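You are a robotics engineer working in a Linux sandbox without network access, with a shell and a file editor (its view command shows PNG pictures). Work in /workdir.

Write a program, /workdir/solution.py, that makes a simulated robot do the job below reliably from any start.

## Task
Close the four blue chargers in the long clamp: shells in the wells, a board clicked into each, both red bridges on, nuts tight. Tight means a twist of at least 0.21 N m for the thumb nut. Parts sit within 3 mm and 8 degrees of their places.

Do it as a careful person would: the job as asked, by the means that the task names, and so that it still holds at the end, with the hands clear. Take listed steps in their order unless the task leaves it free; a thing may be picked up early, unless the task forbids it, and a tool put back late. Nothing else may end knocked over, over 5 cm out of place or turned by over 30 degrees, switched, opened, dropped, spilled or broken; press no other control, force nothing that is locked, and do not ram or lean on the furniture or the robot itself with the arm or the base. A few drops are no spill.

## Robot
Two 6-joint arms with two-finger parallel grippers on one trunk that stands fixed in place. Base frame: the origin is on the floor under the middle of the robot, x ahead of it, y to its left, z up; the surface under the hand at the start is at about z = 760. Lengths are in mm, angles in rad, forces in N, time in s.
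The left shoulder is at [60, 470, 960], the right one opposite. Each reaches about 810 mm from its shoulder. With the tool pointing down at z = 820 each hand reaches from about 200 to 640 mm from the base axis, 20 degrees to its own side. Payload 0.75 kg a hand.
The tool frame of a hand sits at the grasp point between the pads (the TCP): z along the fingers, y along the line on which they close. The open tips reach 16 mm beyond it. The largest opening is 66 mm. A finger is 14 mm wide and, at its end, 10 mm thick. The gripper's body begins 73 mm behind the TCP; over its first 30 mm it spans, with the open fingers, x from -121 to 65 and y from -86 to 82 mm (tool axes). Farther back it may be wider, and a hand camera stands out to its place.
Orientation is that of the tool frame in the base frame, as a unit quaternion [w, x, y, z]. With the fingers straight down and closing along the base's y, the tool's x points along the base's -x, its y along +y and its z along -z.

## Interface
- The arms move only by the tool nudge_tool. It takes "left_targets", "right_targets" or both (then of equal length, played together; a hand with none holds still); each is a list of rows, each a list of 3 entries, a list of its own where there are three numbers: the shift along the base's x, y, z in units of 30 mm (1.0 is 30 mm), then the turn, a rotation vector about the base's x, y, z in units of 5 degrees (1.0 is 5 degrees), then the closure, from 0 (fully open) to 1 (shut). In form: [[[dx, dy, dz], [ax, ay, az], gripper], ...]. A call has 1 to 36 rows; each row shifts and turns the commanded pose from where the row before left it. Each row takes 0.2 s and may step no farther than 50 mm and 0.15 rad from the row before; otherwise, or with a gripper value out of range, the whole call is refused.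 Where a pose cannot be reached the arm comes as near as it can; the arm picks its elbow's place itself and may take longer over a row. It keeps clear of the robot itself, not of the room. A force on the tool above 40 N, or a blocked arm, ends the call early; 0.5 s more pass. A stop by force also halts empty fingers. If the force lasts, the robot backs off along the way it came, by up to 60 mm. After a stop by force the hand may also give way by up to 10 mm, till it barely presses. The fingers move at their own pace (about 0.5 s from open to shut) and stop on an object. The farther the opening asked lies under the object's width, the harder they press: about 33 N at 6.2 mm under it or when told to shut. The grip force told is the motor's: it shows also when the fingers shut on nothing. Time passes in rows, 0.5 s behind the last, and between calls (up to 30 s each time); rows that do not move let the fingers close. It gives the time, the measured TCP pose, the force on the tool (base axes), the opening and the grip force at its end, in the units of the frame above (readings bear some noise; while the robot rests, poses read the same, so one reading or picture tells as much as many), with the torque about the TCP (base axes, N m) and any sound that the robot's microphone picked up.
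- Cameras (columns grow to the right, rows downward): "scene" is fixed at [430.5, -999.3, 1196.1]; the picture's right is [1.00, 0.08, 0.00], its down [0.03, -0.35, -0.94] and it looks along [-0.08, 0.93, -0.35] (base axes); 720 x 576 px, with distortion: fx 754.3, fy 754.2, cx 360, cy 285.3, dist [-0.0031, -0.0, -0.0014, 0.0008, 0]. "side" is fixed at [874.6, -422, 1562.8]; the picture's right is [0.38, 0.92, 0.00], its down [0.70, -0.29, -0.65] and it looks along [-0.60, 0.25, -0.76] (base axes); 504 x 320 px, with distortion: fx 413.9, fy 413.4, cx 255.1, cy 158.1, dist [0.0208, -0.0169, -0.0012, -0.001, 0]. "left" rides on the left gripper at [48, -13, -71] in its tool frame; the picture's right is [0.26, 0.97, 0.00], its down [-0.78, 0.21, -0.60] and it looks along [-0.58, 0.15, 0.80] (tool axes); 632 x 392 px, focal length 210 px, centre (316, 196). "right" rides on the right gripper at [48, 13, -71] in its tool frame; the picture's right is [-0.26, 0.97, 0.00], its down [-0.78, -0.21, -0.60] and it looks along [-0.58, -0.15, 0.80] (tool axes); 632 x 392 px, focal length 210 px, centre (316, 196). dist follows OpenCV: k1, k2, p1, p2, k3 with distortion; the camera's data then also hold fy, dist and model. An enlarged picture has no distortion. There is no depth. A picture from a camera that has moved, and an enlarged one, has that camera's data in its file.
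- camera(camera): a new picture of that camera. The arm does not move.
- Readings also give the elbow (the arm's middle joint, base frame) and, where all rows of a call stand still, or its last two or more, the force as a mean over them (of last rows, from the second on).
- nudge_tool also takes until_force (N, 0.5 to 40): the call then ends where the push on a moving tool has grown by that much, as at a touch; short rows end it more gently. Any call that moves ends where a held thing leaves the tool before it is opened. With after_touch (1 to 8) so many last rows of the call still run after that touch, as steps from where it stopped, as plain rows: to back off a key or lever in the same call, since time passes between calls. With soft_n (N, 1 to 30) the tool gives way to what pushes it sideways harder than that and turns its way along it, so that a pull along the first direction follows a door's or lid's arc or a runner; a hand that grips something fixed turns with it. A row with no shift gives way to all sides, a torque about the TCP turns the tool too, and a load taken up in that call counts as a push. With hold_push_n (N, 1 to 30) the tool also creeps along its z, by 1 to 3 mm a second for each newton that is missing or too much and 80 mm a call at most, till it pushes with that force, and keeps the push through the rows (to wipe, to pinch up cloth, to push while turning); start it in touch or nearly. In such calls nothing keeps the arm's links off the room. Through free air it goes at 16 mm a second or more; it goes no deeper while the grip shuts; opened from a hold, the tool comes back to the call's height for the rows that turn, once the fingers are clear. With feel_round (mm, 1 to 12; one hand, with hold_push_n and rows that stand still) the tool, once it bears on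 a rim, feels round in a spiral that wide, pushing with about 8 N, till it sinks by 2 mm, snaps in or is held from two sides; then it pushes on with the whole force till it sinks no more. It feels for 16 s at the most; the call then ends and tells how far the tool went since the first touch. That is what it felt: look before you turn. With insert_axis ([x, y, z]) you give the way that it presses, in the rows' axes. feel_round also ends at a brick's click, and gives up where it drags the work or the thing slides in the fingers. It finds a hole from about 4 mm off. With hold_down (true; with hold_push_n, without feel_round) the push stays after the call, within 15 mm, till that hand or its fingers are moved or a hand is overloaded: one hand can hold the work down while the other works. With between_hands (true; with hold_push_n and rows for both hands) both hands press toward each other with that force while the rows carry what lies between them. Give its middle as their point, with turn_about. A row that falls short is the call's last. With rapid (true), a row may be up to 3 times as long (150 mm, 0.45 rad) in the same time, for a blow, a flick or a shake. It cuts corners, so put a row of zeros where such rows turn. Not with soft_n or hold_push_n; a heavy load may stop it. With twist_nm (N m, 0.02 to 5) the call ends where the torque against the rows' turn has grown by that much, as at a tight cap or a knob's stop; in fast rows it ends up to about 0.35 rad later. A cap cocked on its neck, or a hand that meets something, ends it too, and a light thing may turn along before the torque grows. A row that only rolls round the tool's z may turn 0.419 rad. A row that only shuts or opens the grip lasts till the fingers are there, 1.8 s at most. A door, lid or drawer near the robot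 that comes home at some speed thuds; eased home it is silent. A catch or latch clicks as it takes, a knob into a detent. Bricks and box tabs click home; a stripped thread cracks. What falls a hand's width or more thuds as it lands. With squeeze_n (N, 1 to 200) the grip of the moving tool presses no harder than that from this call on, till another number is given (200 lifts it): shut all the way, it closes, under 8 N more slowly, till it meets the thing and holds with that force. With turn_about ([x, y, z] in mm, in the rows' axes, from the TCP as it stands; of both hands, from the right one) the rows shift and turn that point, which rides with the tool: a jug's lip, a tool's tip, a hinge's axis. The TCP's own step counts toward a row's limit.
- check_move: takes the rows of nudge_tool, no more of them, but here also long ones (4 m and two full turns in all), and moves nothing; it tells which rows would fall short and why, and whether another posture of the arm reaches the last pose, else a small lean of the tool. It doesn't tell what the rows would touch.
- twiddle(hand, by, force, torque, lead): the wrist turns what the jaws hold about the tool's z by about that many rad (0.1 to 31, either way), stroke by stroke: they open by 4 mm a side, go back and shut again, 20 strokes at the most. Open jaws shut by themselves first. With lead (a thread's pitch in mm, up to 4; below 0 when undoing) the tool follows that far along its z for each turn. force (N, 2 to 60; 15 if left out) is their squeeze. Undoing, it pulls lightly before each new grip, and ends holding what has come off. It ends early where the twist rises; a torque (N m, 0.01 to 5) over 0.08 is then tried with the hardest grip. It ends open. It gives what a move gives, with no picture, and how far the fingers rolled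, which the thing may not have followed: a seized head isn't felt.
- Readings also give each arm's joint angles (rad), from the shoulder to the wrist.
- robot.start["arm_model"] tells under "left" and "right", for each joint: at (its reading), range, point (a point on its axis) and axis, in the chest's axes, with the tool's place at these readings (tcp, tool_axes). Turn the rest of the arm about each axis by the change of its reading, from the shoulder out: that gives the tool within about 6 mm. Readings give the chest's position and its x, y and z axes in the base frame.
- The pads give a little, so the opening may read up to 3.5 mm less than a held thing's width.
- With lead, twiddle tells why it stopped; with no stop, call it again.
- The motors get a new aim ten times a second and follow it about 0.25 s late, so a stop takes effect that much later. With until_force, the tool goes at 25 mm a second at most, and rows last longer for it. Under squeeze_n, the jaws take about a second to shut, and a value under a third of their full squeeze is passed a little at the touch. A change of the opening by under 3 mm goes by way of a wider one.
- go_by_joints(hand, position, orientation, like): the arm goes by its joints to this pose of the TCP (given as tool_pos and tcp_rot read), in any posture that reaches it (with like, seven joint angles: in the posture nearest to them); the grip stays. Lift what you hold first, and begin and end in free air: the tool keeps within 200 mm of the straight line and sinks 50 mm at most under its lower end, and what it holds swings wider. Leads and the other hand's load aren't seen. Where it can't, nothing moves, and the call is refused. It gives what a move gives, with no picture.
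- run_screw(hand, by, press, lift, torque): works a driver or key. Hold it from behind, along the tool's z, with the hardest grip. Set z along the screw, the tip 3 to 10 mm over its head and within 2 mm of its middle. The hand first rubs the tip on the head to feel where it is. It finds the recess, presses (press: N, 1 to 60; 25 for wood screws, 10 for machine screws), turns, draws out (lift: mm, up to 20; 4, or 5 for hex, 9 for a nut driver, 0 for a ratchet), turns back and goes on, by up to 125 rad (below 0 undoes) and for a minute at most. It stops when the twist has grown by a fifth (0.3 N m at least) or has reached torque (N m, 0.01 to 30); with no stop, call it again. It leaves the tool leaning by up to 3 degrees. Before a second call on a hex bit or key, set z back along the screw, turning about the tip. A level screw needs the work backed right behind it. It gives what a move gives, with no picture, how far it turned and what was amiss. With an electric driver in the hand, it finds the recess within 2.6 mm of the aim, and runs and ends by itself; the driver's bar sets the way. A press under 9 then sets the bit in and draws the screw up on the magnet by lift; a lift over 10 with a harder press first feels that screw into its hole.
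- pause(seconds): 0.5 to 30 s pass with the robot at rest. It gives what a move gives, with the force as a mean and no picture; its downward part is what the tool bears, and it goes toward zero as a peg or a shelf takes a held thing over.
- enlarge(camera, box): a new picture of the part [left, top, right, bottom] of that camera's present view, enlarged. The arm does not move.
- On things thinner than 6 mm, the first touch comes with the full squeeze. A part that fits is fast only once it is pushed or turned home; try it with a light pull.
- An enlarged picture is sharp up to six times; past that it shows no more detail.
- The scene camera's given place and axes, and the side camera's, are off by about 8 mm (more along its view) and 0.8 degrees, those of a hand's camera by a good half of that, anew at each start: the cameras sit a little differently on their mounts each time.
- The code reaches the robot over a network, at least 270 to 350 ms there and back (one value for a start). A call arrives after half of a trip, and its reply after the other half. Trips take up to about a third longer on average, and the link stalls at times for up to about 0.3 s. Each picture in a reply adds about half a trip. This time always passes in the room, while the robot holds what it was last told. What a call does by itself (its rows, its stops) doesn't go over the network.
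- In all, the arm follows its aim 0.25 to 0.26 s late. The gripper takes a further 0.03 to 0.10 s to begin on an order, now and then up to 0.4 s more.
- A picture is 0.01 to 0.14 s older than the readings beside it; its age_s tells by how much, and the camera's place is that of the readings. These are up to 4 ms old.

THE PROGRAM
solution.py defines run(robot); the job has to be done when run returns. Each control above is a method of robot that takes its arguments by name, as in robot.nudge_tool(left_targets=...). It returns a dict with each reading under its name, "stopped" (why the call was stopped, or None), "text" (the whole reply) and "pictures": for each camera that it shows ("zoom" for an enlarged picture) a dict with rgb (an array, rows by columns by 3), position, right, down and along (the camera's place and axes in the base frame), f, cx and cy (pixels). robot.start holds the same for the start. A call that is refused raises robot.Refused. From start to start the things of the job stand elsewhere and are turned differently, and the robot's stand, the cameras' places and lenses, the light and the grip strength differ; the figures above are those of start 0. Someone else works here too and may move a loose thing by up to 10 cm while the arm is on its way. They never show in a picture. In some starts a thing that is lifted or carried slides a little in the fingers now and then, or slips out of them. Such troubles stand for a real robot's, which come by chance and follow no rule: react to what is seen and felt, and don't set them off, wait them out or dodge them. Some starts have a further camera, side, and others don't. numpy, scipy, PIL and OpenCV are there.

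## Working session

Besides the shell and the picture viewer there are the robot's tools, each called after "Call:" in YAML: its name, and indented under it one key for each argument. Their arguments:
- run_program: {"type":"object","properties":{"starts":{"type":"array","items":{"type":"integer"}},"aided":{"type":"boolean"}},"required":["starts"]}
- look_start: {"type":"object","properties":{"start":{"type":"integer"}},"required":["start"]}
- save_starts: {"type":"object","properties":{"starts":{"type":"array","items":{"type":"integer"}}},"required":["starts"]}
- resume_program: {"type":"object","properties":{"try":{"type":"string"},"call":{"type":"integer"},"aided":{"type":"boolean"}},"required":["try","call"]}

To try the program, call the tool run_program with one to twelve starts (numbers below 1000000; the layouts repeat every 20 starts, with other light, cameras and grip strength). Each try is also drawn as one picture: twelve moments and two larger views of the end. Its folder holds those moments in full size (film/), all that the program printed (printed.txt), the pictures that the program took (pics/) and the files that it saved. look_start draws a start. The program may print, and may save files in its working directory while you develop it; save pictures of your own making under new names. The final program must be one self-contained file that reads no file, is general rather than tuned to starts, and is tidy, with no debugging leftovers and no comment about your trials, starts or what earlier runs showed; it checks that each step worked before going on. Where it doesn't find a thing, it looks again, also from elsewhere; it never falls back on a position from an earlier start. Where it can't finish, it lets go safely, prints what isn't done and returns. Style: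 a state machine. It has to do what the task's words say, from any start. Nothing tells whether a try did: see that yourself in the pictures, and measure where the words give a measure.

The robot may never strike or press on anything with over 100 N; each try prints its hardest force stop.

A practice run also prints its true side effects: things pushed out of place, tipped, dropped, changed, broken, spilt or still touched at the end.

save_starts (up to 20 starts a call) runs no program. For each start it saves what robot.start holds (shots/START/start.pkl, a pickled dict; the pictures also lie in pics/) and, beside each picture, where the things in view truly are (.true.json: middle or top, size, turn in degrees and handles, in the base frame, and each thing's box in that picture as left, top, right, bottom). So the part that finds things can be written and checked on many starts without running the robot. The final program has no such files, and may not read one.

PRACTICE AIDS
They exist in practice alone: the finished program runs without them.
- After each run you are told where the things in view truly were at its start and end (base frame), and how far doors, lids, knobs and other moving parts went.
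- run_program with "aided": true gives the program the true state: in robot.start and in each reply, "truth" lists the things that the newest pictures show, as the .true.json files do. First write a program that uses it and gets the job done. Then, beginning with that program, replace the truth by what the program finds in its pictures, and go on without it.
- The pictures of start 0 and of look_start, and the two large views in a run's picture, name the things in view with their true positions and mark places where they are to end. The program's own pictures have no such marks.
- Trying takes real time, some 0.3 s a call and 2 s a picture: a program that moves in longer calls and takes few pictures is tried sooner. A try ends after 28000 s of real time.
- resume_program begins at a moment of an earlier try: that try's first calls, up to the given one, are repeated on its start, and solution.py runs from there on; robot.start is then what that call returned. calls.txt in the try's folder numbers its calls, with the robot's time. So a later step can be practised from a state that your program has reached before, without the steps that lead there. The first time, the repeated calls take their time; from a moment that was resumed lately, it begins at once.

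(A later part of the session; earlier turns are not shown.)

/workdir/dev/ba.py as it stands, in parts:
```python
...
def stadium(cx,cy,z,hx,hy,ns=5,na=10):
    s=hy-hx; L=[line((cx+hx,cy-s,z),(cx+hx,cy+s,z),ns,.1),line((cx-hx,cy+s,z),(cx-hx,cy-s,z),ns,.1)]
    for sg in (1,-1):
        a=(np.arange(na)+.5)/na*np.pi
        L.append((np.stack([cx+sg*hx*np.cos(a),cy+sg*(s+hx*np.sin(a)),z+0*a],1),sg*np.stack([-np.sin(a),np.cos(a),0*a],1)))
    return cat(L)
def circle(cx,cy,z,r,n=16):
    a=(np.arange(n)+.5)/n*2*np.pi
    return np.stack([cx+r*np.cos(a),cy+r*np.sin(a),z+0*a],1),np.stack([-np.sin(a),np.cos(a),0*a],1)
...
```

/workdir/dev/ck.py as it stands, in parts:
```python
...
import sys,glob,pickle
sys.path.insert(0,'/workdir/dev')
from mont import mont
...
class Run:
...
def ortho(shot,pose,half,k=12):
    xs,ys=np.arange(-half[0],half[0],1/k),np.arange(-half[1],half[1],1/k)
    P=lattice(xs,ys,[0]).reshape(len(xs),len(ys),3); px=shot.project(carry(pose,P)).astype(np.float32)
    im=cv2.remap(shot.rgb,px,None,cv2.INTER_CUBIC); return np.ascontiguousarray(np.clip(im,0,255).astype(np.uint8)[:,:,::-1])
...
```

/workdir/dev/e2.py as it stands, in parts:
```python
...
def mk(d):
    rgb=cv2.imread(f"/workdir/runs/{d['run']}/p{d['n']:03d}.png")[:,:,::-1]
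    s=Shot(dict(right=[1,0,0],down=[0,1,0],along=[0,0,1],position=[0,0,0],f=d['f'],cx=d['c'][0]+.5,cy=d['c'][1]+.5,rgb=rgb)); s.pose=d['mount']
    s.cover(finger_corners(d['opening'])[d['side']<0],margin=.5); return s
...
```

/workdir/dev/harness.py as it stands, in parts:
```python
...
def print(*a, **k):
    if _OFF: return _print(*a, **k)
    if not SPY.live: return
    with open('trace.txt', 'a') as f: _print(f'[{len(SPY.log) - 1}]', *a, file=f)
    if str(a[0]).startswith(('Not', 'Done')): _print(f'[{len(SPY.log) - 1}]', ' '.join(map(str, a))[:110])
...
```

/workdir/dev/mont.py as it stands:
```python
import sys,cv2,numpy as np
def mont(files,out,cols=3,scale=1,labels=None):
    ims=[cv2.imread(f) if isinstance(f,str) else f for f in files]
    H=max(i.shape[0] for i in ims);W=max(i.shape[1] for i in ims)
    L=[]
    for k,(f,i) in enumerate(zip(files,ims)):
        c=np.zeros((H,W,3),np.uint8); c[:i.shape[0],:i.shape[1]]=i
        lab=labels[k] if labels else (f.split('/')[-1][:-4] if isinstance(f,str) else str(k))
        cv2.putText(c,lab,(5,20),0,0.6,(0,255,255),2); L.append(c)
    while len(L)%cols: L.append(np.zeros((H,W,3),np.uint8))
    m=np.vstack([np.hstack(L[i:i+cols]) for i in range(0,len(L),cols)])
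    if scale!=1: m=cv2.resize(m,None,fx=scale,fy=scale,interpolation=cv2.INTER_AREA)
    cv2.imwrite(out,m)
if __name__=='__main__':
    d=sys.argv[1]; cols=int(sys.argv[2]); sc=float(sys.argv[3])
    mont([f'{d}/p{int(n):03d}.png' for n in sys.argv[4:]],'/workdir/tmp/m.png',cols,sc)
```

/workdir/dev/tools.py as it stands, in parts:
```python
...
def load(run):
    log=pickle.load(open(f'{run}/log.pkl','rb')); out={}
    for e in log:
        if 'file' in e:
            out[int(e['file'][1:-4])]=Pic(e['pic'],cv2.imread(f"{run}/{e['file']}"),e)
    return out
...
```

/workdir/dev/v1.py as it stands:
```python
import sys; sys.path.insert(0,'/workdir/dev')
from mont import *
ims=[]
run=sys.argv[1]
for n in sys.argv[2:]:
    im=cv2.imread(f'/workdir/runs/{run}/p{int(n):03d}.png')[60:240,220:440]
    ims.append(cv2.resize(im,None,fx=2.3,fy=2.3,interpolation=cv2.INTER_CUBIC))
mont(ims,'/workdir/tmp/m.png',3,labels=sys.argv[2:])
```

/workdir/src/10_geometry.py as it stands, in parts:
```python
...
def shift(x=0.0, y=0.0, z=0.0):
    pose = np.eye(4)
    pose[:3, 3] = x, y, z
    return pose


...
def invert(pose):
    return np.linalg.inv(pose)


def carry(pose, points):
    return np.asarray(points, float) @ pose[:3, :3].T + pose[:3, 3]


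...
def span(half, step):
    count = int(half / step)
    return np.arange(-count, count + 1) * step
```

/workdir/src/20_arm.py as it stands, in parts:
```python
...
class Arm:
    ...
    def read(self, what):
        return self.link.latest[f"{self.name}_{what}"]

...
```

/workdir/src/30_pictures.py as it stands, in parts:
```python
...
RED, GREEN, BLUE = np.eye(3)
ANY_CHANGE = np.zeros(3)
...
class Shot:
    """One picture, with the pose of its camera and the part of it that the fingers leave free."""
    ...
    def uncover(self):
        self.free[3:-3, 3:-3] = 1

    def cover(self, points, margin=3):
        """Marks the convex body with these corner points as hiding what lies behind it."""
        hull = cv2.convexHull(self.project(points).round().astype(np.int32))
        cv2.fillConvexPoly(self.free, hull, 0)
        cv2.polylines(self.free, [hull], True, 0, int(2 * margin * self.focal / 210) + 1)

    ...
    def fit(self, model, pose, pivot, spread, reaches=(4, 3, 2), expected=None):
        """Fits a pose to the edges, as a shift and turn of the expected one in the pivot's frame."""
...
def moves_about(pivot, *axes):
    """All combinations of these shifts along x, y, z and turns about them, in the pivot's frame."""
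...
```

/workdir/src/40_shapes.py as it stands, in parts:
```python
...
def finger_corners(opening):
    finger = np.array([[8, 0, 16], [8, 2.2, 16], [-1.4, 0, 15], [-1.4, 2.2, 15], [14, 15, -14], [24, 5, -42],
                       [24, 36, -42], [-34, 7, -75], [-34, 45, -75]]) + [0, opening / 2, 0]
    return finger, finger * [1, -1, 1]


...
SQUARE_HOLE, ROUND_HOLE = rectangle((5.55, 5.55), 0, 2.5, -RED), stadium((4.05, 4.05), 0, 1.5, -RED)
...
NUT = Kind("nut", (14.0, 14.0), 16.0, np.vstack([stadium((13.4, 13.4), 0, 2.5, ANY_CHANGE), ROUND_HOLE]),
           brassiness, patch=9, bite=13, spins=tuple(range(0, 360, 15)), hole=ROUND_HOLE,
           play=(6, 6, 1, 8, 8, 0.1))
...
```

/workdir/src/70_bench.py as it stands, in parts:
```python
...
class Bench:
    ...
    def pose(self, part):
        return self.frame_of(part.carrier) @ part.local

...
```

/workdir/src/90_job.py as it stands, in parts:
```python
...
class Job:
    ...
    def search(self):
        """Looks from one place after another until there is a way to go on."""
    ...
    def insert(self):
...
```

```bash
cd /workdir; python3 dev/v1.py 034_start184 80 84 85 89 93 100 101 104 121; python3 - <<'E'
import pickle
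log=pickle.load(open('/workdir/runs/034_start184/log.pkl','rb'))
for i in (908,921,931,948,963,988,1009,1037,1058,1079,1401,1496):
    r=log[i][2]; print(i,[(t['centre'],t['yaw'],t['tilt']) for t in r.get('truth',[]) if 'nut' in t['name']])
E
```

```text
908 [([563.0, -124.0, 768.0], -166.0, 0), ([460.0, -215.0, 847.0], 16.0, 0)]
921 [([584.0, -160.0, 768.0], -120.0, 180), ([460.0, -215.0, 847.0], 16.0, 0)]
931 [([584.0, -160.0, 768.0], -120.0, 180), ([460.0, -215.0, 847.0], 16.0, 0)]
948 [([312.0, -198.0, 808.0], -90.0, 175), ([460.0, -215.0, 847.0], 16.0, 0)]
963 []
988 [([463.0, -347.0, 912.0], 165.0, 179), ([460.0, -215.0, 847.0], 16.0, 0)]
1009 [([309.0, -202.0, 768.0], -90.0, 180), ([460.0, -215.0, 847.0], 16.0, 0)]
1037 [([462.0, -370.0, 930.0], 165.0, 176), ([460.0, -215.0, 847.0], 16.0, 0)]
1058 [([460.0, -345.0, 847.0], -133.0, 180), ([460.0, -215.0, 847.0], 16.0, 0)]
1079 [([460.0, -345.0, 847.0], -58.0, 180), ([460.0, -215.0, 847.0], 16.0, 0)]
1401 [([460.0, -345.0, 847.0], 156.0, 180), ([460.0, -215.0, 847.0], 16.0, 0)]
1496 [([459.0, -345.0, 847.0], 6.0, 180), ([460.0, -215.0, 847.0], 16.0, 0)]
```

View /workdir/tmp/m.png

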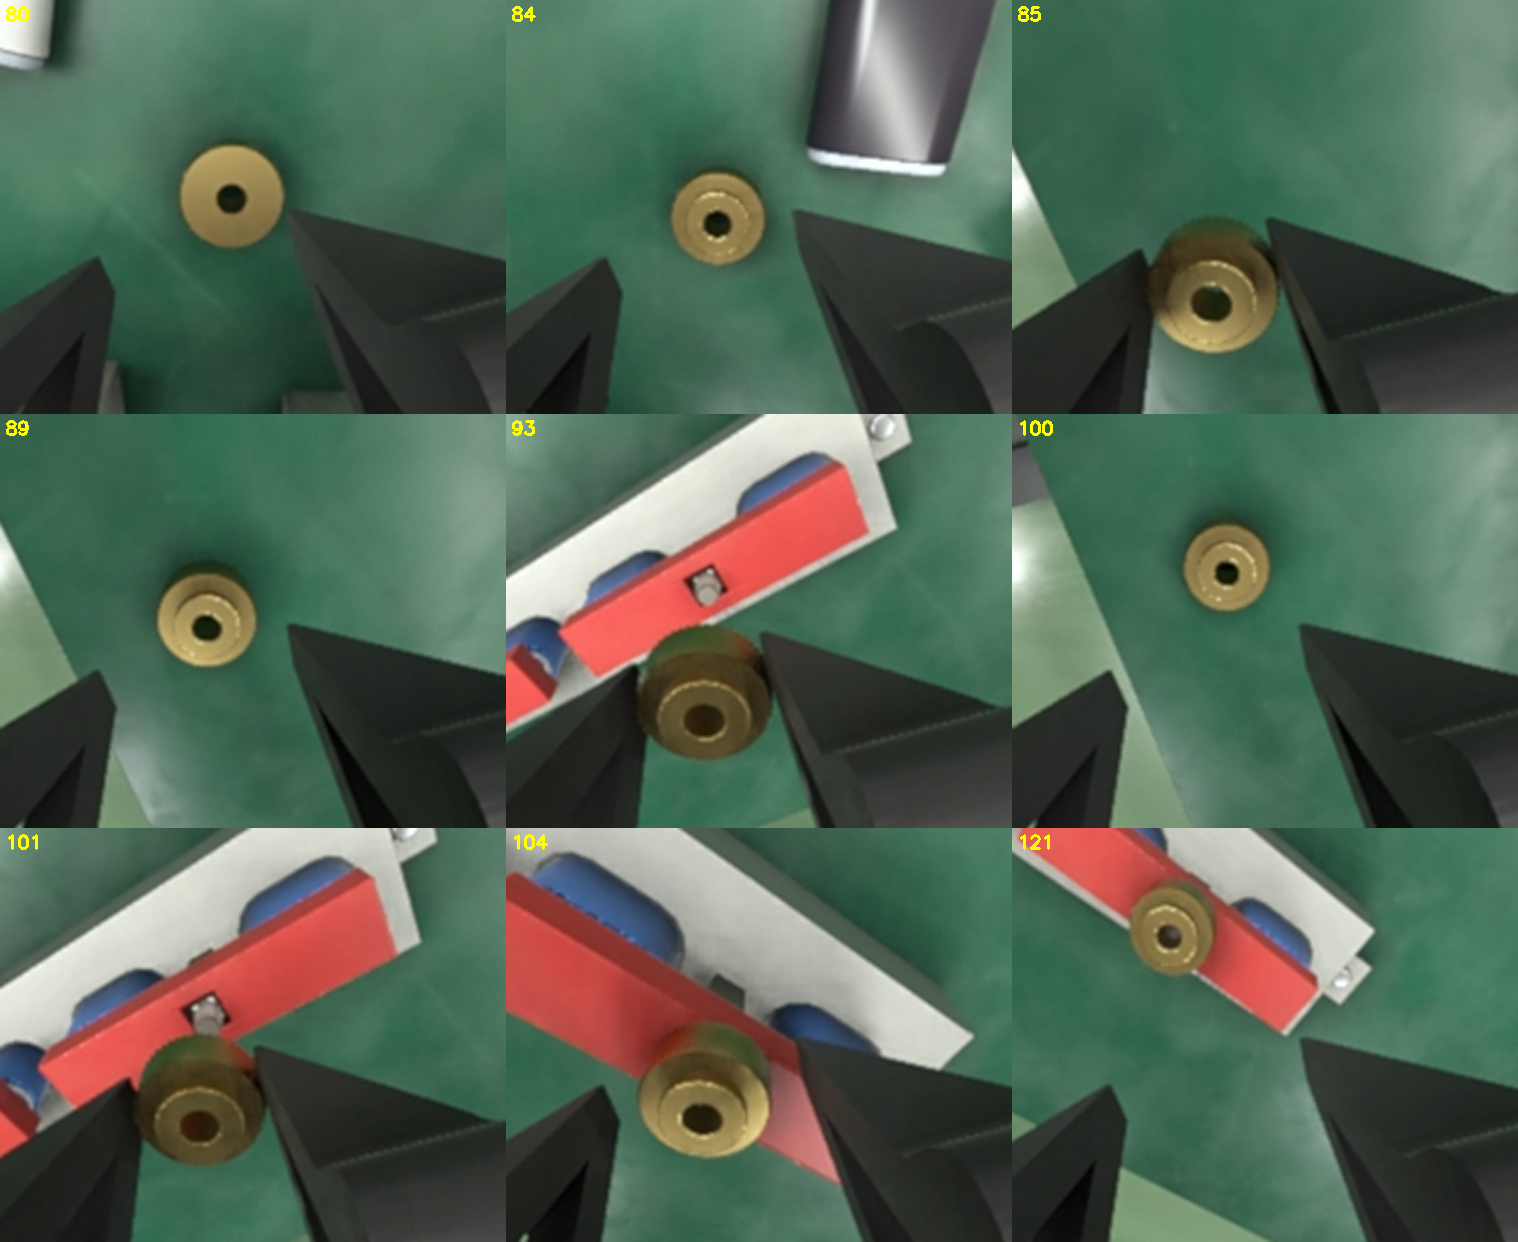

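```bash
cd /workdir; cat > dev/s20.py <<'E'
"""slips: height and how the part landed"""
import glob,pickle,re,sys,numpy as np
tot=0
for d in sorted(glob.glob('runs/0*')):
    try: T=open(d+'/trace.txt').read()
    except: continue
    if 'slipped' not in T and 'left the tool' not in T: continue
    log=pickle.load(open(d+'/log.pkl','rb'))
    for m in re.finditer(r'\[(\d+)\] Trouble: the (\w+) has slipped',T):
        i=int(m.group(1)); k=m.group(2); r=log[i][2]; hand='right' if any('right_targets' in log[j][1] for j in range(i-2,i+1)) else 'left'
        h=re.findall(r'== .*',T[:m.start()])[-1]
        after=[(t['centre'],t['tilt']) for j in range(i,min(i+12,len(log))) for t in log[j][2].get('truth',[]) if k in t['name'] and t['centre'][2]<830]
        st=[str(log[j][2]['stopped'])[:18] for j in range(i-3,i+1) if log[j][2].get('stopped')]
        print(d[5:],i,k,hand,'tool',r[hand+'_tool_pos'],st,[log[j][2].get('heard') for j in range(i-3,i+2)],sorted(set(map(str,after)))[:3],h[h.index('from'):])
E
python3 dev/s20.py; cat src/80_plans.py src/60_survey.py
```

```text
022_start111 578 bridge left tool [393.7, -15.8, 817.1] ['stopped in row 9 ('] [None, None, None, None, None] [] from (281 121 775) to tray (0 -60 14)
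022_start115 747 nut right tool [408.6, -343.5, 888.1] ['stopped in row 3 ('] [None, None, None, None, None] [] from (411 -347 855) to clamp (0 -65 59)
022_start116 478 bridge right tool [409.3, -264.3, 889.3] ['stopped in row 10 '] [None, None, None, None, None] [] from (278 -57 774) to clamp (0 65 43)
022_start116 614 nut right tool [410.9, -268.2, 890.4] ['stopped in row 3 ('] [None, None, None, None, None] [] from (414 -266 861) to clamp (0 65 59)
022_start117 888 nut right tool [412.6, -296.5, 887.0] ['stopped in row 3 ('] [None, None, None, None, None] [] from (416 -295 858) to clamp (0 -65 59)
026_start156 203 bridge right tool [287.8, -56.3, 906.8] ['stopped in row 10 '] [None, None, None, None, None] ['([263.0, -34.0, 771.0], 90)', '([322.0, -158.0, 767.0], 0)', '([322.0, -159.0, 767.0], 0)'] from (276 -52 775) to clamp (0 65 43)
034_start184 921 nut right tool [558.3, -127.9, 903.4] ['stopped in row 9 ('] [None, None, None, None, None] ['([584.0, -160.0, 768.0], 180)'] from (562 -117 776) to None (290 -200 776)
034_start187 937 bridge right tool [351.6, 43.5, 908.7] ['stopped in row 10 '] [None, None, None, None, None] ['([353.0, 47.0, 767.0], 0)'] from (357 44 775) to clamp (0 -65 43)
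034_start187 1005 nut right tool [395.1, -233.3, 900.7] ['stopped in row 9 ('] [None, None, None, None, None] ['([384.0, -242.0, 768.0], 0)', '([534.0, -51.0, 768.0], 0)'] from (388 -244 776) to clamp (0 65 59)
# ------------------------------------------------------------------ choosing hands and grips

HOVER = 26.0                # a held part waits this far over the mouth of its seat
TILTS = range(0, 41, 4)     # a hand reaches farther with its fingers leaning outward
RELAY_COST = 14.0           # in degrees of tilt

Plan = namedtuple("Plan", "cost hand part spin grip seat")


def gripping(kind, tilt=0.0, along=0.0):
    """The tool's pose on a part: closing across it, the camera toward its +y."""
    return shift(0, along, -kind.bite / 3) @ turn(x=tilt) @ ACROSS @ shift(z=2 / 3 * kind.bite - TIP_Z)


def facing(hand):
    """Seats are taken so that the hand leans, and its camera looks, toward the other hand's side."""
    return turn(z=0 if hand.name == "right" else 180)


class Planner:
    def __init__(self, bench, right, left):
        self.bench, self.right, self.left = bench, right, left

    def strain(self, hand, tool, kind, blocks):
        """What speaks against a pose of the tool: infinite if it is out of reach or meets something."""
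        lifted = shift(z=35) @ tool
        if not (hand.reaches(tool) and hand.reaches(lifted)):
            return np.inf
        room = clearance(carry(tool, hand_surface(kind.opening)), blocks)
        return 4 * max(6 - room, 0) + 0.8 * max(22 - hand.stretch(lifted), 0) if room > -2 else np.inf

    def end_strain(self, hand, seat, grip, blocks):
        return self.strain(hand, self.bench.pose(seat) @ shift(z=seat.leeway) @ facing(hand) @ grip, seat.kind, blocks)

    def moves(self, hand, part, seats):
        """The ways in which one hand can bring a part to one of the seats."""
        kind, pose, blocks = part.kind, self.bench.pose(part), self.bench.blocks(part)
        spins = [turn(z=spin) @ facing(hand) for spin in kind.spins]
        for tilt in TILTS:
            ways = []
            for along in (0, -15, 15, -30, 30) if kind is BRIDGE else (0,):
                grip = gripping(kind, tilt, along)
                starts = [self.strain(hand, pose @ spin @ grip, kind, blocks)
                          + abs(wrap(heading(pose @ spin @ facing(hand)))) / 100 for spin in spins]
                for seat in seats if min(starts) < np.inf else ():
                    if not (tilt and seat in NUT_SEATS):
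                        cost = tilt + abs(along) / 2 + min(starts) + self.end_strain(hand, seat, grip, blocks)
                        ways += [Plan(cost, hand, part, spins[np.argmin(starts)], grip, seat)] * int(cost < np.inf)
            yield from ways
            if len({way.seat for way in ways if way.cost < tilt + 6}) == len(seats):
                return

    def onward_cost(self, rest, seat):
        stand_in = Part(rest.kind, rest.carrier, rest.local)
        return min((way.cost for way in self.moves(self.right, stand_in, [seat])), default=np.inf)

    def rests(self, kind):
        """Where a part can be left for another grip."""
        seats = [rest for rest in RESTS if rest.kind is kind and self.bench.located(rest)]
        if kind in (BRIDGE, NUT):
            roomy = {(x, y) for x, y, room in self.bench.spots if room > kind.half[1] + 12}
            nearest = sorted(roomy, key=lambda spot: np.hypot(spot[0] - 300, spot[1] + (kind is NUT) * 200))
            seats += [Seat(kind, None, shift(x, y, TABLE + kind.height), 0) for x, y in nearest[:4]]
        return [rest for rest in seats if not self.bench.occupant(rest)]

    def route(self, seat):
        """The best next move toward filling the seat, directly or by way of a rest; None if there is none."""
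        spares = self.bench.spares(seat)
        ways = [way for hand in (self.right, self.left)[:1 + (seat.kind is SHELL)] for part in spares
                for way in self.moves(hand, part, [seat])]
        if spares and min((way.cost for way in ways), default=np.inf) > 24:
            onward = {rest: self.onward_cost(rest, seat) for rest in self.rests(seat.kind) if rest is not seat}
            rests = [rest for rest, cost in onward.items() if cost < np.inf]
            for hand, part in product((self.left, self.right), spares if rests else ()):
                if hand is self.left or part.carrier is None:
                    ways += [way._replace(cost=RELAY_COST + max(way.cost, onward[way.seat]) + way.cost / 10)
                             for way in self.moves(hand, part, rests)]
        return min(ways, key=lambda way: way.cost, default=None)

    def detour(self, plan, seat):
        """The plan for a part that is already held, changed to end at a rest on its way to the seat; or None."""
        blocks = self.bench.blocks(plan.part)
        ways = [plan._replace(cost=self.end_strain(plan.hand, rest, plan.grip, blocks) + self.onward_cost(rest, seat),
                              seat=rest) for rest in self.rests(seat.kind)]
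        return min((way for way in ways if way.cost < np.inf), key=lambda way: way.cost, default=None)

    def forecast(self, seats):
        """The cost of filling these seats in this order."""
        parts, fitted, total = self.bench.parts, self.bench.fitted, 0.0
        self.bench.parts, self.bench.fitted = [replace(part) for part in parts], []
        for seat in seats:
            for _ in range(3):
                plan = self.route(seat)
                total += plan.cost if plan else 1000
                if plan:
                    plan.part.carrier, plan.part.local = plan.seat.carrier, plan.seat.local
                if plan and plan.seat is seat:
                    self.bench.fitted.append(plan.part)
                    break
        self.bench.parts, self.bench.fitted = parts, fitted
        return total

    def well_order(self):
        """A leaning hand wants empty wells behind it, but the well nearest the tray may be needed as a rest."""
        return min((SHELL_SEATS, SHELL_SEATS[1:] + SHELL_SEATS[:1]), key=self.forecast)


# ------------------------------------------------------------------ finding things from afar

CELL = 2.0
PLAN_X, PLAN_Y = np.arange(170, 660, CELL), np.arange(-640, 480, CELL)


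def plan_view(shot, height):
    """The picture laid on a level plane, and where that plane is seen steeply enough."""
    points = lattice(PLAN_X, PLAN_Y, [TABLE + height]).reshape(len(PLAN_X), len(PLAN_Y), 3)
    pixels = shot.project(points)
    steep = norm(points[..., :2] - shot.eye[:2], axis=2) < 1.5 * (shot.eye[2] - TABLE - height)
    return sample(shot.rgb, pixels) + 1, (sample(shot.free, pixels) > 0.9) & steep


def stencil(half, margin, yaw):
    """Masks of a turned rectangle and of the margin round it."""
    steps = span(norm(half) + margin, CELL)
    local = carry(turn(z=-yaw), lattice(steps, steps, [0]))[:, :2].reshape(len(steps), len(steps), 2)
    beyond = (abs(local) - half).max(2)
    inside, around = beyond < 0, (beyond > 2) & (beyond < margin)
    return (inside / inside.sum()).astype(np.float32), (around / around.sum()).astype(np.float32)


def matches(shot, kind, yaws, count):
    """The poses on the table at which the shot best shows a patch of the kind's size and colour."""
    rgb, seen = plan_view(shot, kind.height)
    evidence = (np.clip(kind.colour(rgb), -1, 1) * seen).astype(np.float32)
    scores = []
    for yaw in yaws:
        inside, around = stencil(kind.half, 14, yaw)
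        scores.append(cv2.filter2D(evidence, -1, inside - around, borderType=cv2.BORDER_CONSTANT) / 2)
    best, poses = np.max(scores, axis=0), []
    while len(poses) < count and best.max() > 0.35:
        i, j = np.unravel_index(best.argmax(), best.shape)
        yaw = yaws[np.argmax([score[i, j] for score in scores])]
        poses.append(shift(PLAN_X[i], PLAN_Y[j], TABLE + kind.height) @ turn(z=yaw))
        cv2.circle(best, (int(j), int(i)), int(max(kind.half[0], 25) / CELL), -1, -1)
    return poses
```

```bash
cd /workdir; cat > tmp/a.py <<'E'
import sys; sys.path.insert(0,'/workdir/dev')
from ck import *
np.set_printoptions(precision=2,suppress=True,linewidth=200)
r=Run('034_start184'); ims=[]; S=[]
for n in (84,86,89,100,104,85):
    job,shot=r.shot(n); part=job.plan.part
    if n==86: P=job.bench.pose(job.plan.seat)
    elif n==104: P=job.bench.pose(job.plan.seat)
    else: P=job.bench.pose(part)
    shot.uncover(); E=np.vstack([ROUND_HOLE,stadium((9,9),0,2,ANY_CHANGE)])
    P=shot.search(E,P,moves_about(P,span(8,.5),span(8,.5),[0],[0],[0],[0])); P=shot.fit(ROUND_HOLE,P,P,[3,3,.01,.01,.01,.01]).pose
    im=ortho(shot,P,(22,22),12); print(n,carry(invert(P),shot.eye))
    for rr,z,c in ((9,0,(255,0,0)),(14,-5,(0,0,255)),(14,-16,(255,0,255))):
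        eye=carry(invert(P),shot.eye); Q=stadium((rr,rr),z,3,RED)[:,:3]; Q=eye+(Q-eye)*eye[2]/(eye[2]-z)
        for q in Q: cv2.circle(im,(int((q[1]+22)*12),int((q[0]+22)*12)),1,c,-1)
    ims.append(im)
mont(ims,'/workdir/tmp/m.png',3)
h=job.hand; print(h.upper,h.fore,h.hand,h.limits)
E
python3 tmp/a.py
```

```text
84 [ 33.21  24.93 131.31]
86 [ 18.88  57.68 108.63]
89 [ 17.5   53.97 121.61]
100 [ 13.79  42.8  149.72]
104 [55.66 22.52 76.06]
85 [17.66 46.96 81.97]
305.9051160082159 299.9954332985754 199.81301258927056 [[-3.05  3.05]
 [-1.82  1.22]
 [ 0.03  3.11]
 [-3.05  3.05]
 [-1.83  2.2 ]
 [-3.05  3.05]]
```

View /workdir/tmp/m.png

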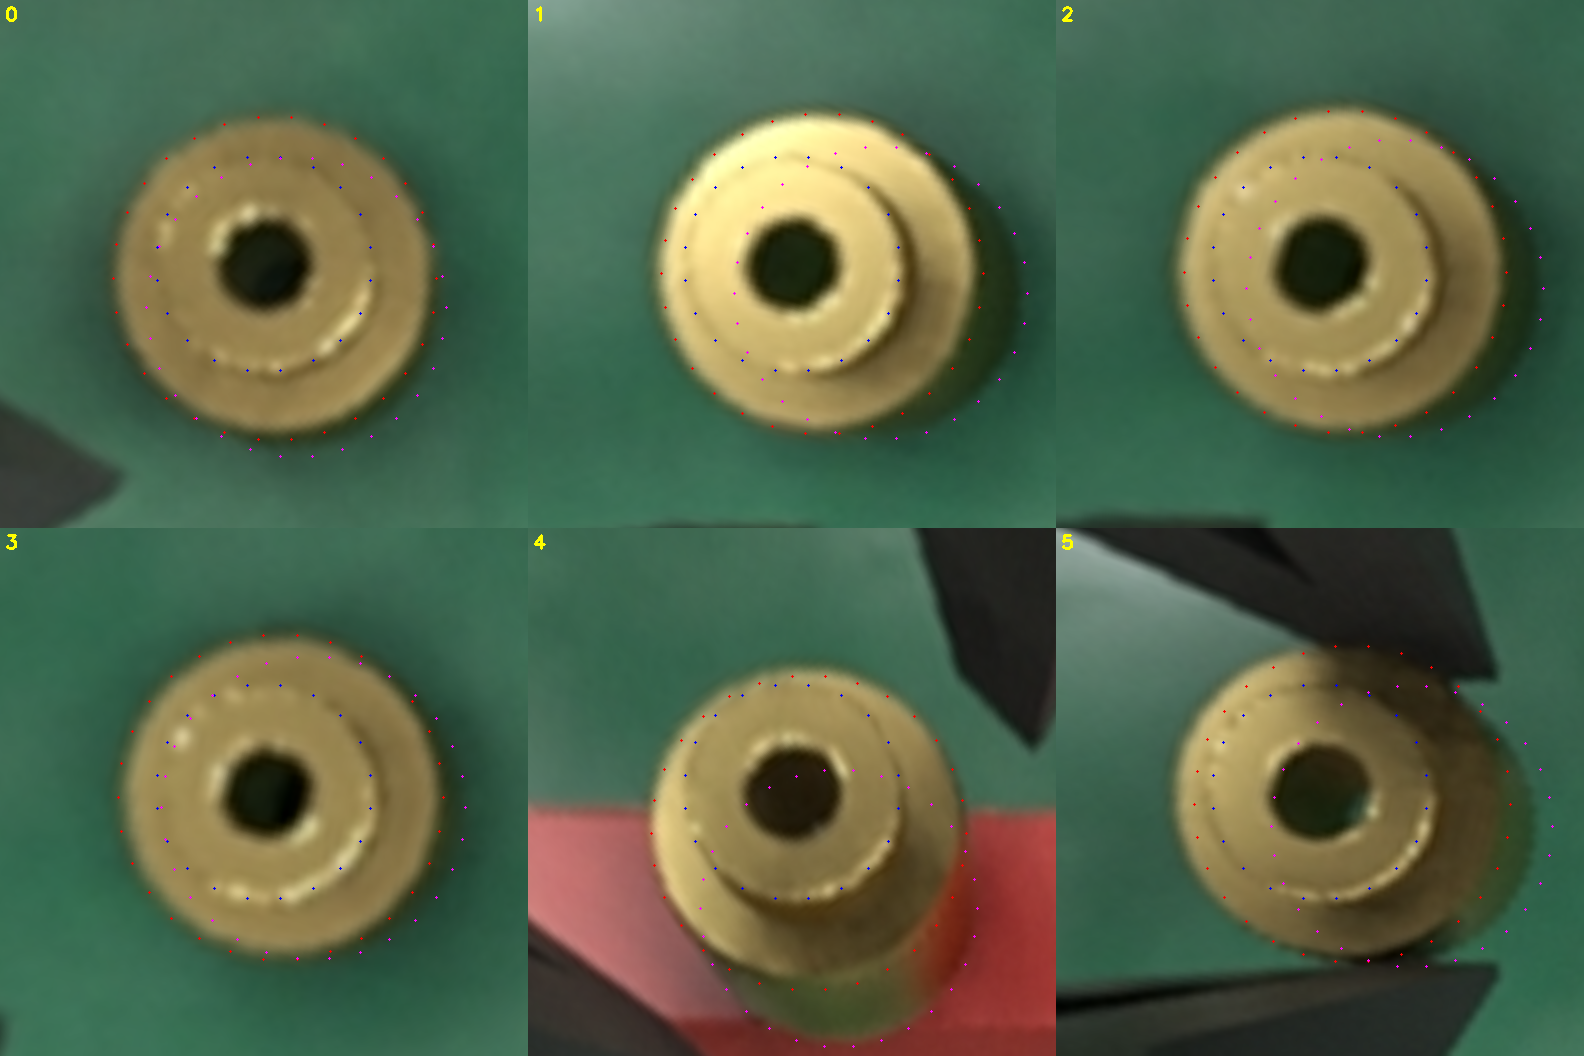

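```bash
cd /workdir; cat > dev/e5.py <<'E'
"""collect the looks at nuts on the table"""
import sys,re; sys.path.insert(0,'/workdir/dev')
from ck import *
out=[]
for d in sorted(sum((glob.glob(f'/workdir/runs/{a}*') for a in sys.argv[1:]),[])):
    name=d.split('/')[-1]; r=Run(name)
    for m in re.finditer(r'confirm p(\d+) nut .* at \(\S+ \S+ (77\S+)\)',open(d+'/trace.txt').read()):
        n=int(m.group(1)); job,shot=r.shot(n); part=job.plan.part
        e=job.bench.pose(part if job.key[1]=='approach' else job.plan.seat)
        out.append(dict(run=name,n=n,pose=shot.pose,tool=shot.tool,opening=shot.hand.opening,f=shot.focal,c=shot.centre,e=e,up=name=='034_start184' and n>80))
pickle.dump(out,open(f'/workdir/tmp/nuts{sys.argv[1]}.pkl','wb')); print(len(out))
E
(python3 dev/e5.py 031 033 & python3 dev/e5.py 034 036; wait)
cat > dev/e6.py <<'E'
import sys; sys.path.insert(0,'/workdir/dev')
from ck import *
np.set_printoptions(precision=2,suppress=True,linewidth=200)
D=pickle.load(open('/workdir/tmp/nuts031.pkl','rb'))+pickle.load(open('/workdir/tmp/nuts034.pkl','rb'))
BOSS=stadium((9,9),0,2,ANY_CHANGE); UP=np.vstack([stadium((13.6,13.6),-4,2.5,ANY_CHANGE),ROUND_HOLE]); R=[]
for d in D:
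    rgb=cv2.imread(f"/workdir/runs/{d['run']}/p{d['n']:03d}.png")[:,:,::-1]
    s=Shot(dict(right=[1,0,0],down=[0,1,0],along=[0,0,1],position=[0,0,0],f=d['f'],cx=d['c'][0]+.5,cy=d['c'][1]+.5,rgb=rgb)); s.pose=d['pose']
    for b in finger_corners(d['opening']): s.cover(carry(d['tool'],b))
    e=shift(*d['e'][:2,3],776); row=[]
    for M in (NUT.outline,UP,np.vstack([UP,BOSS])):
        f=s.fit(M,s.search(M,e,moves_about(e,span(10,1),span(10,1),[0],[0],[0],[0])),e,(6,6,1,1,1,.1),expected=e)
        row+=[f.support,s.fit(ROUND_HOLE,f.pose,f.pose,[.1]*6,reaches=(2,)).support,s.fit(BOSS,f.pose,f.pose,[.1]*6,reaches=(2,)).support]
    R.append(row)
    if d['up'] or row[5]>.15 or row[3]>row[0]: print(d['run'],d['n'],d['up'],np.array(row))
R=np.array(R)[[not d['up'] for d in D]]; print(len(R)); print(R.min(0),np.median(R,0),R.max(0),sep='\n')
E
python3 dev/e6.py
```

```text
42
   missed p0 tray s0.29/68
24
031_start167 66 False [0.16 0.23 0.07 0.16 0.25 0.06 0.11 0.23 0.05]
034_start183 58 False [0.2  0.23 0.08 0.82 0.39 0.01 0.2  0.07 0.36]
034_start184 84 True [0.66 0.66 0.66 1.   1.   0.7  0.91 1.   0.71]
034_start184 86 True [0.79 0.16 0.42 1.   1.   0.8  0.91 1.   0.76]
034_start184 87 True [0.81 0.27 0.27 1.   1.   0.68 0.88 1.   0.64]
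034_start184 88 True [0.9  0.66 0.81 1.   1.   0.83 0.95 1.   0.83]
034_start184 89 True [0.8  0.22 0.4  1.   1.   0.74 0.91 1.   0.74]
034_start184 90 True [0.88 0.6  0.4  1.   1.   0.7  0.9  1.   0.69]
034_start184 91 True [0.9  0.67 0.82 1.   1.   0.89 0.96 1.   0.89]
034_start184 95 True [0.78 0.08 0.52 1.   1.   0.62 0.88 1.   0.63]
034_start184 96 True [0.77 0.11 0.52 1.   0.94 0.57 0.87 1.   0.57]
034_start184 97 True [0.73 0.34 0.38 1.   1.   0.74 0.91 1.   0.73]
034_start184 99 True [0.62 0.6  0.52 1.   1.   0.71 0.91 1.   0.7 ]
034_start184 100 True [0.88 0.61 0.6  1.   1.   0.75 0.91 1.   0.73]
034_start187 89 False [1.   1.   0.16 0.81 0.27 0.2  0.6  0.27 0.21]
54
[0.11 0.13 0.   0.1  0.12 0.   0.1  0.07 0.  ]
[1.   1.   0.03 0.83 0.27 0.02 0.56 0.23 0.02]
[1.   1.   0.21 1.   1.   0.2  0.7  1.   0.4 ]
```

```bash
cd /workdir; for s in 200 211 213 215 216; do echo $s; grep -h TRIAL runs/036_start$s/trace.txt | sed 's/.*TRIAL //' | cut -c1-52 | paste -sd'|'; done; python3 - <<'E'
import pickle,glob,numpy as np
for d in sorted(glob.glob('runs/034*')+glob.glob('runs/036*')):
    log=pickle.load(open(d+'/log.pkl','rb')); T=[r['truth'] for _,_,r in log if r.get('truth')]
    c=[t for x in T for t in x if 'clamp' in t['name'] and 'long' in t['name']]
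    last=T[-1]; y=c[0]['yaw'] if c else None; C=np.array(c[0]['centre'])
    pops=sum(str(r.get('heard')).count('pop') for _,_,r in log)
    R=np.radians(y); ax=np.array([[np.cos(R),np.sin(R)],[-np.sin(R),np.cos(R)]])
    f=lambda k:[(int(round(((t['yaw']-y+45)%90)-45)),t['tilt'],float((ax@(np.array(t['centre'])-C)[:2])[1].round())) for t in last if k in t['name'] and abs((ax@(np.array(t['centre'])-C)[:2])[1])<10]
    print(d[5:],pops,'B',f('bridge'),'S',f('shell'))
E
```

```text
200
B--18@0 turned 0 wrist 1.64 bridge 0 0 stopped in ro|C--21@0 turned 0 wrist 1.07 bridge 0 0 stopped in ro|A-26@0 turned 0 wrist 1.16 bridge 0 0 |D--22@0 turned 0 wrist 1.07 bridge 0 0 stopped in ro|B--6@0 turned 0 wrist 1.24 bridge 0 0 stopped in row|C--26@0 turned 0 wrist 0.99 bridge 0 0 stopped in ro|A-25@0 turned 0 wrist 0.98 bridge 0 0 |D--20@0 turned 0 wrist 1.05 bridge 0 0 stopped in ro|B--17@0 turned 0 wrist 0.98 bridge 0 0 stopped in ro|C--15@0 turned 0 wrist 1.1 bridge 0 0 stopped in row|A-25@0 turned 0 wrist 1.02 bridge 0 0 |D--23@0 turned 0 wrist 0.87 bridge 0 0 stopped in ro
211
BP-8@81 turned 84 wrist 1.49 bridge -90.0 -90.0 stop|CP-18@37 turned 103 wrist 1.79 bridge -90.0 -90.0 st|AP15@90 turned 16 wrist 0.28 bridge -90.0 -90.0 |DP-10@73 turned 74 wrist 1.29 bridge -90.0 -90.0 sto|B--17@76 turned 41 wrist 0.73 bridge -90.0 -90.0 sto|C--21@86 turned 49 wrist 0.86 bridge -90.0 -90.0 sto|A-25@81 turned 63 wrist 1.11 bridge -90.0 -90.0 |DP-10@84 turned 50 wrist 0.91 bridge -90.0 -90.0 sto|B--14@80 turned 61 wrist 1.06 bridge -90.0 -90.0 sto|CP-12@77 turned 59 wrist 1.03 bridge -90.0 -90.0 sto|A-25@86 turned 50 wrist 0.88 bridge -90.0 -90.0 |DP-15@75 turned 49 wrist 1.06 bridge -90.0 -90.0 sto
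213
BP-17@136 turned 124 wrist 2.19 bridge -90.0 -90.0 s|CP-27@121 turned 78 wrist 1.4 bridge -90.0 -90.0 sto|A-26@-180 turned 19 wrist 0.36 bridge -90.0 -90.0 |DP-20@175 turned 51 wrist 0.98 bridge -90.0 -90.0 st|BP-23@133 turned 100 wrist 1.74 bridge -90.0 -91.0 s|CP-27@108 turned 92 wrist 1.63 bridge -90.0 -91.0 st|AP4@-167 turned 5 wrist 0.12 bridge -91.0 -91.0 |DP-19@147 turned 94 wrist 1.81 bridge -91.0 -91.0 st|BP37@91 turned 126 wrist 2.49 bridge -90.0 -91.0 Non|CP-33@89 turned 86 wrist 1.94 bridge -91.0 -91.0 sto|AP16@175 turned 5 wrist 0.44 bridge -91.0 -91.0 |DP-12@98 turned 134 wrist 2.41 bridge -91.0 -91.0 st
215
BP-19@86 turned 120 wrist 2.42 bridge 90.0 90.0 stop|CP-23@90 turned 72 wrist 1.29 bridge 90.0 90.0 stopp|AP19@138 turned 24 wrist 0.45 bridge 90.0 90.0 |D--22@138 turned 56 wrist 0.97 bridge 89.0 89.0 stop|BP-12@118 turned 69 wrist 1.35 bridge 89.0 89.0 stop|CP-10@133 turned 58 wrist 1.06 bridge 89.0 89.0 stop|AP21@141 turned 51 wrist 0.92 bridge 89.0 89.0 |D--15@138 turned 59 wrist 1.01 bridge 89.0 89.0 stop|BP-18@102 turned 93 wrist 1.63 bridge 88.0 88.0 stop|CP-18@89 turned 74 wrist 1.31 bridge 88.0 88.0 stopp|AP24@134 turned 29 wrist 0.53 bridge 88.0 88.0 |DP-16@125 turned 66 wrist 1.2 bridge 88.0 88.0 stopp
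216
BP-19@61 turned 94 wrist 1.76 bridge -90.0 -90.0 sto|CP-20@45 turned 90 wrist 1.53 bridge -90.0 -90.0 sto|AP12@121 turned 11 wrist 0.2 bridge -90.0 -90.0 |D--27@127 turned 61 wrist 1.1 bridge -90.0 -90.0 sto|B--22@89 turned 100 wrist 1.82 bridge -90.0 -90.0 st|C--23@105 turned 55 wrist 0.98 bridge -90.0 -90.0 st|AP0@164 turned 0 wrist -0.04 bridge -92.0 -92.0 |DP-29@25 turned 142 wrist 2.37 bridge -92.0 -92.0 st|BP-16@53 turned 62 wrist 1.35 bridge -92.0 -92.0 sto|CP-23@38 turned 96 wrist 1.65 bridge -92.0 -92.0 sto|AP6@123 turned 5 wrist 0.11 bridge -92.0 -92.0 |D--23@120 turned 69 wrist 1.23 bridge -92.0 -92.0 stTraceback (most recent call last):
  File "<stdin>", line 5, in <module>
IndexError: list index out of range
```

```bash
cd /workdir; cat > dev/s21.py <<'E'
"""end states from the last truth: yaw and sideways place of bridges and shells against the clamp"""
import pickle,glob,sys,numpy as np
for d in sorted(sum((glob.glob(f'runs/{a}*') for a in sys.argv[1:]),[])):
    log=pickle.load(open(d+'/log.pkl','rb')); T=[r['truth'] for _,_,r in log if r.get('truth')]
    names={t['name'] for x in T[:3] for t in x}
    if 'N' not in globals(): print(names); N=1
    last=T[-1]; nuts=[t for t in last if 'nut' in t['name'] and t['centre'][2]>840]
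    pops=sum(str(r.get('heard')).count('pop') for _,_,r in log)
    f=lambda k:[(int(t['yaw']),t['tilt'],*map(int,t['centre'][::2])) for t in last if k in t['name'] and t['centre'][2]>785]
    print(d[5:],pops,'B',*f('bridge'),'S',*f('shell'))
E
python3 dev/s21.py 034 036
```

```text
{'blue shell', 'tester power button', 'fitted charger board', 'rubber stamp', 'usb test plug', 'grey kit tray', 'red bridge', 'screw tub', 'test button', 'thumb nut', 'tested board'}
034_start180 4 B (-90, 0, 461, 831) (89, 0, 461, 831) S (-90, 0, 460, 792) (-90, 0, 461, 792) (-90, 0, 460, 792) (-90, 0, 461, 792)
034_start183 1 B (-90, 0, 410, 831) (-91, 0, 411, 831) S (-90, 0, 410, 792) (-90, 0, 411, 792) (-90, 0, 411, 792) (-90, 0, 411, 792)
034_start184 0 B (-94, 0, 460, 832) (-90, 0, 461, 831) S (-92, 0, 460, 792) (-91, 0, 461, 792) (-92, 0, 460, 792) (-91, 0, 461, 792)
034_start185 1 B (-90, 0, 410, 831) (-91, 0, 411, 831) S (-90, 0, 411, 792) (-90, 0, 411, 792) (-91, 0, 410, 792) (-91, 0, 410, 792)
034_start187 5 B (-90, 0, 461, 831) (-91, 0, 461, 831) S (-90, 0, 461, 792) (-91, 0, 460, 792) (-91, 0, 461, 792) (-90, 0, 460, 792)
034_start190 2 B (-91, 0, 411, 831) (90, 0, 409, 831) S (-90, 0, 411, 792) (-90, 0, 411, 792) (-90, 0, 410, 792) (-89, 0, 411, 792)
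034_start191 2 B (-90, 0, 410, 831) (89, 0, 411, 831) S (-90, 0, 410, 792) (-90, 0, 411, 792) (-90, 0, 410, 792) (-91, 0, 411, 792)
034_start193 10 B (90, 0, 411, 831) (-91, 0, 411, 831) S (-89, 0, 410, 792) (-90, 0, 411, 792) (-90, 0, 410, 792) (-90, 0, 411, 792)
034_start195 18 B (90, 0, 411, 831) (-93, 0, 410, 831) S (-87, 0, 410, 792) (-90, 0, 411, 792) (-91, 0, 410, 792) (-90, 0, 411, 792)
034_start196 0 B S (-90, 0, 411, 792) (-90, 0, 410, 792) (-90, 0, 410, 792) (-90, 0, 411, 792)
034_start197 9 B (-91, 0, 411, 831) (-90, 0, 411, 831) S (-90, 0, 410, 792) (-91, 0, 410, 792) (-91, 0, 411, 792) (-90, 0, 411, 792)
034_start199 1 B (-90, 0, 411, 831) (90, 0, 411, 831) S (-90, 0, 411, 792) (-90, 0, 411, 792) (-91, 0, 411, 792) (-90, 0, 411, 792)
036_start200 1 B (82, 0, 460, 832) S (-87, 0, 456, 793) (-87, 0, 459, 793) (-90, 0, 460, 792) (-90, 0, 460, 792)
036_start203 0 B S (-103, 0, 404, 793) (-103, 0, 391, 793) (-103, 0, 378, 793) (-103, 0, 365, 793)
036_start211 10 B (-90, 0, 411, 832) S (-90, 0, 422, 793) (-90, 0, 422, 793) (-90, 0, 410, 792) (-91, 0, 411, 792)
036_start213 13 B (-90, 0, 410, 831) S (-90, 0, 402, 793) (-90, 0, 401, 793) (-90, 0, 411, 792) (-90, 0, 411, 792)
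036_start215 10 B (88, 0, 410, 832) S (-84, 0, 418, 793) (-84, 0, 425, 793) (-90, 0, 410, 792) (-90, 0, 411, 792)
036_start216 9 B (-92, 0, 410, 832) S (-92, 0, 436, 793) (-92, 0, 435, 793) (-90, 0, 409, 792) (-90, 0, 411, 792)
```

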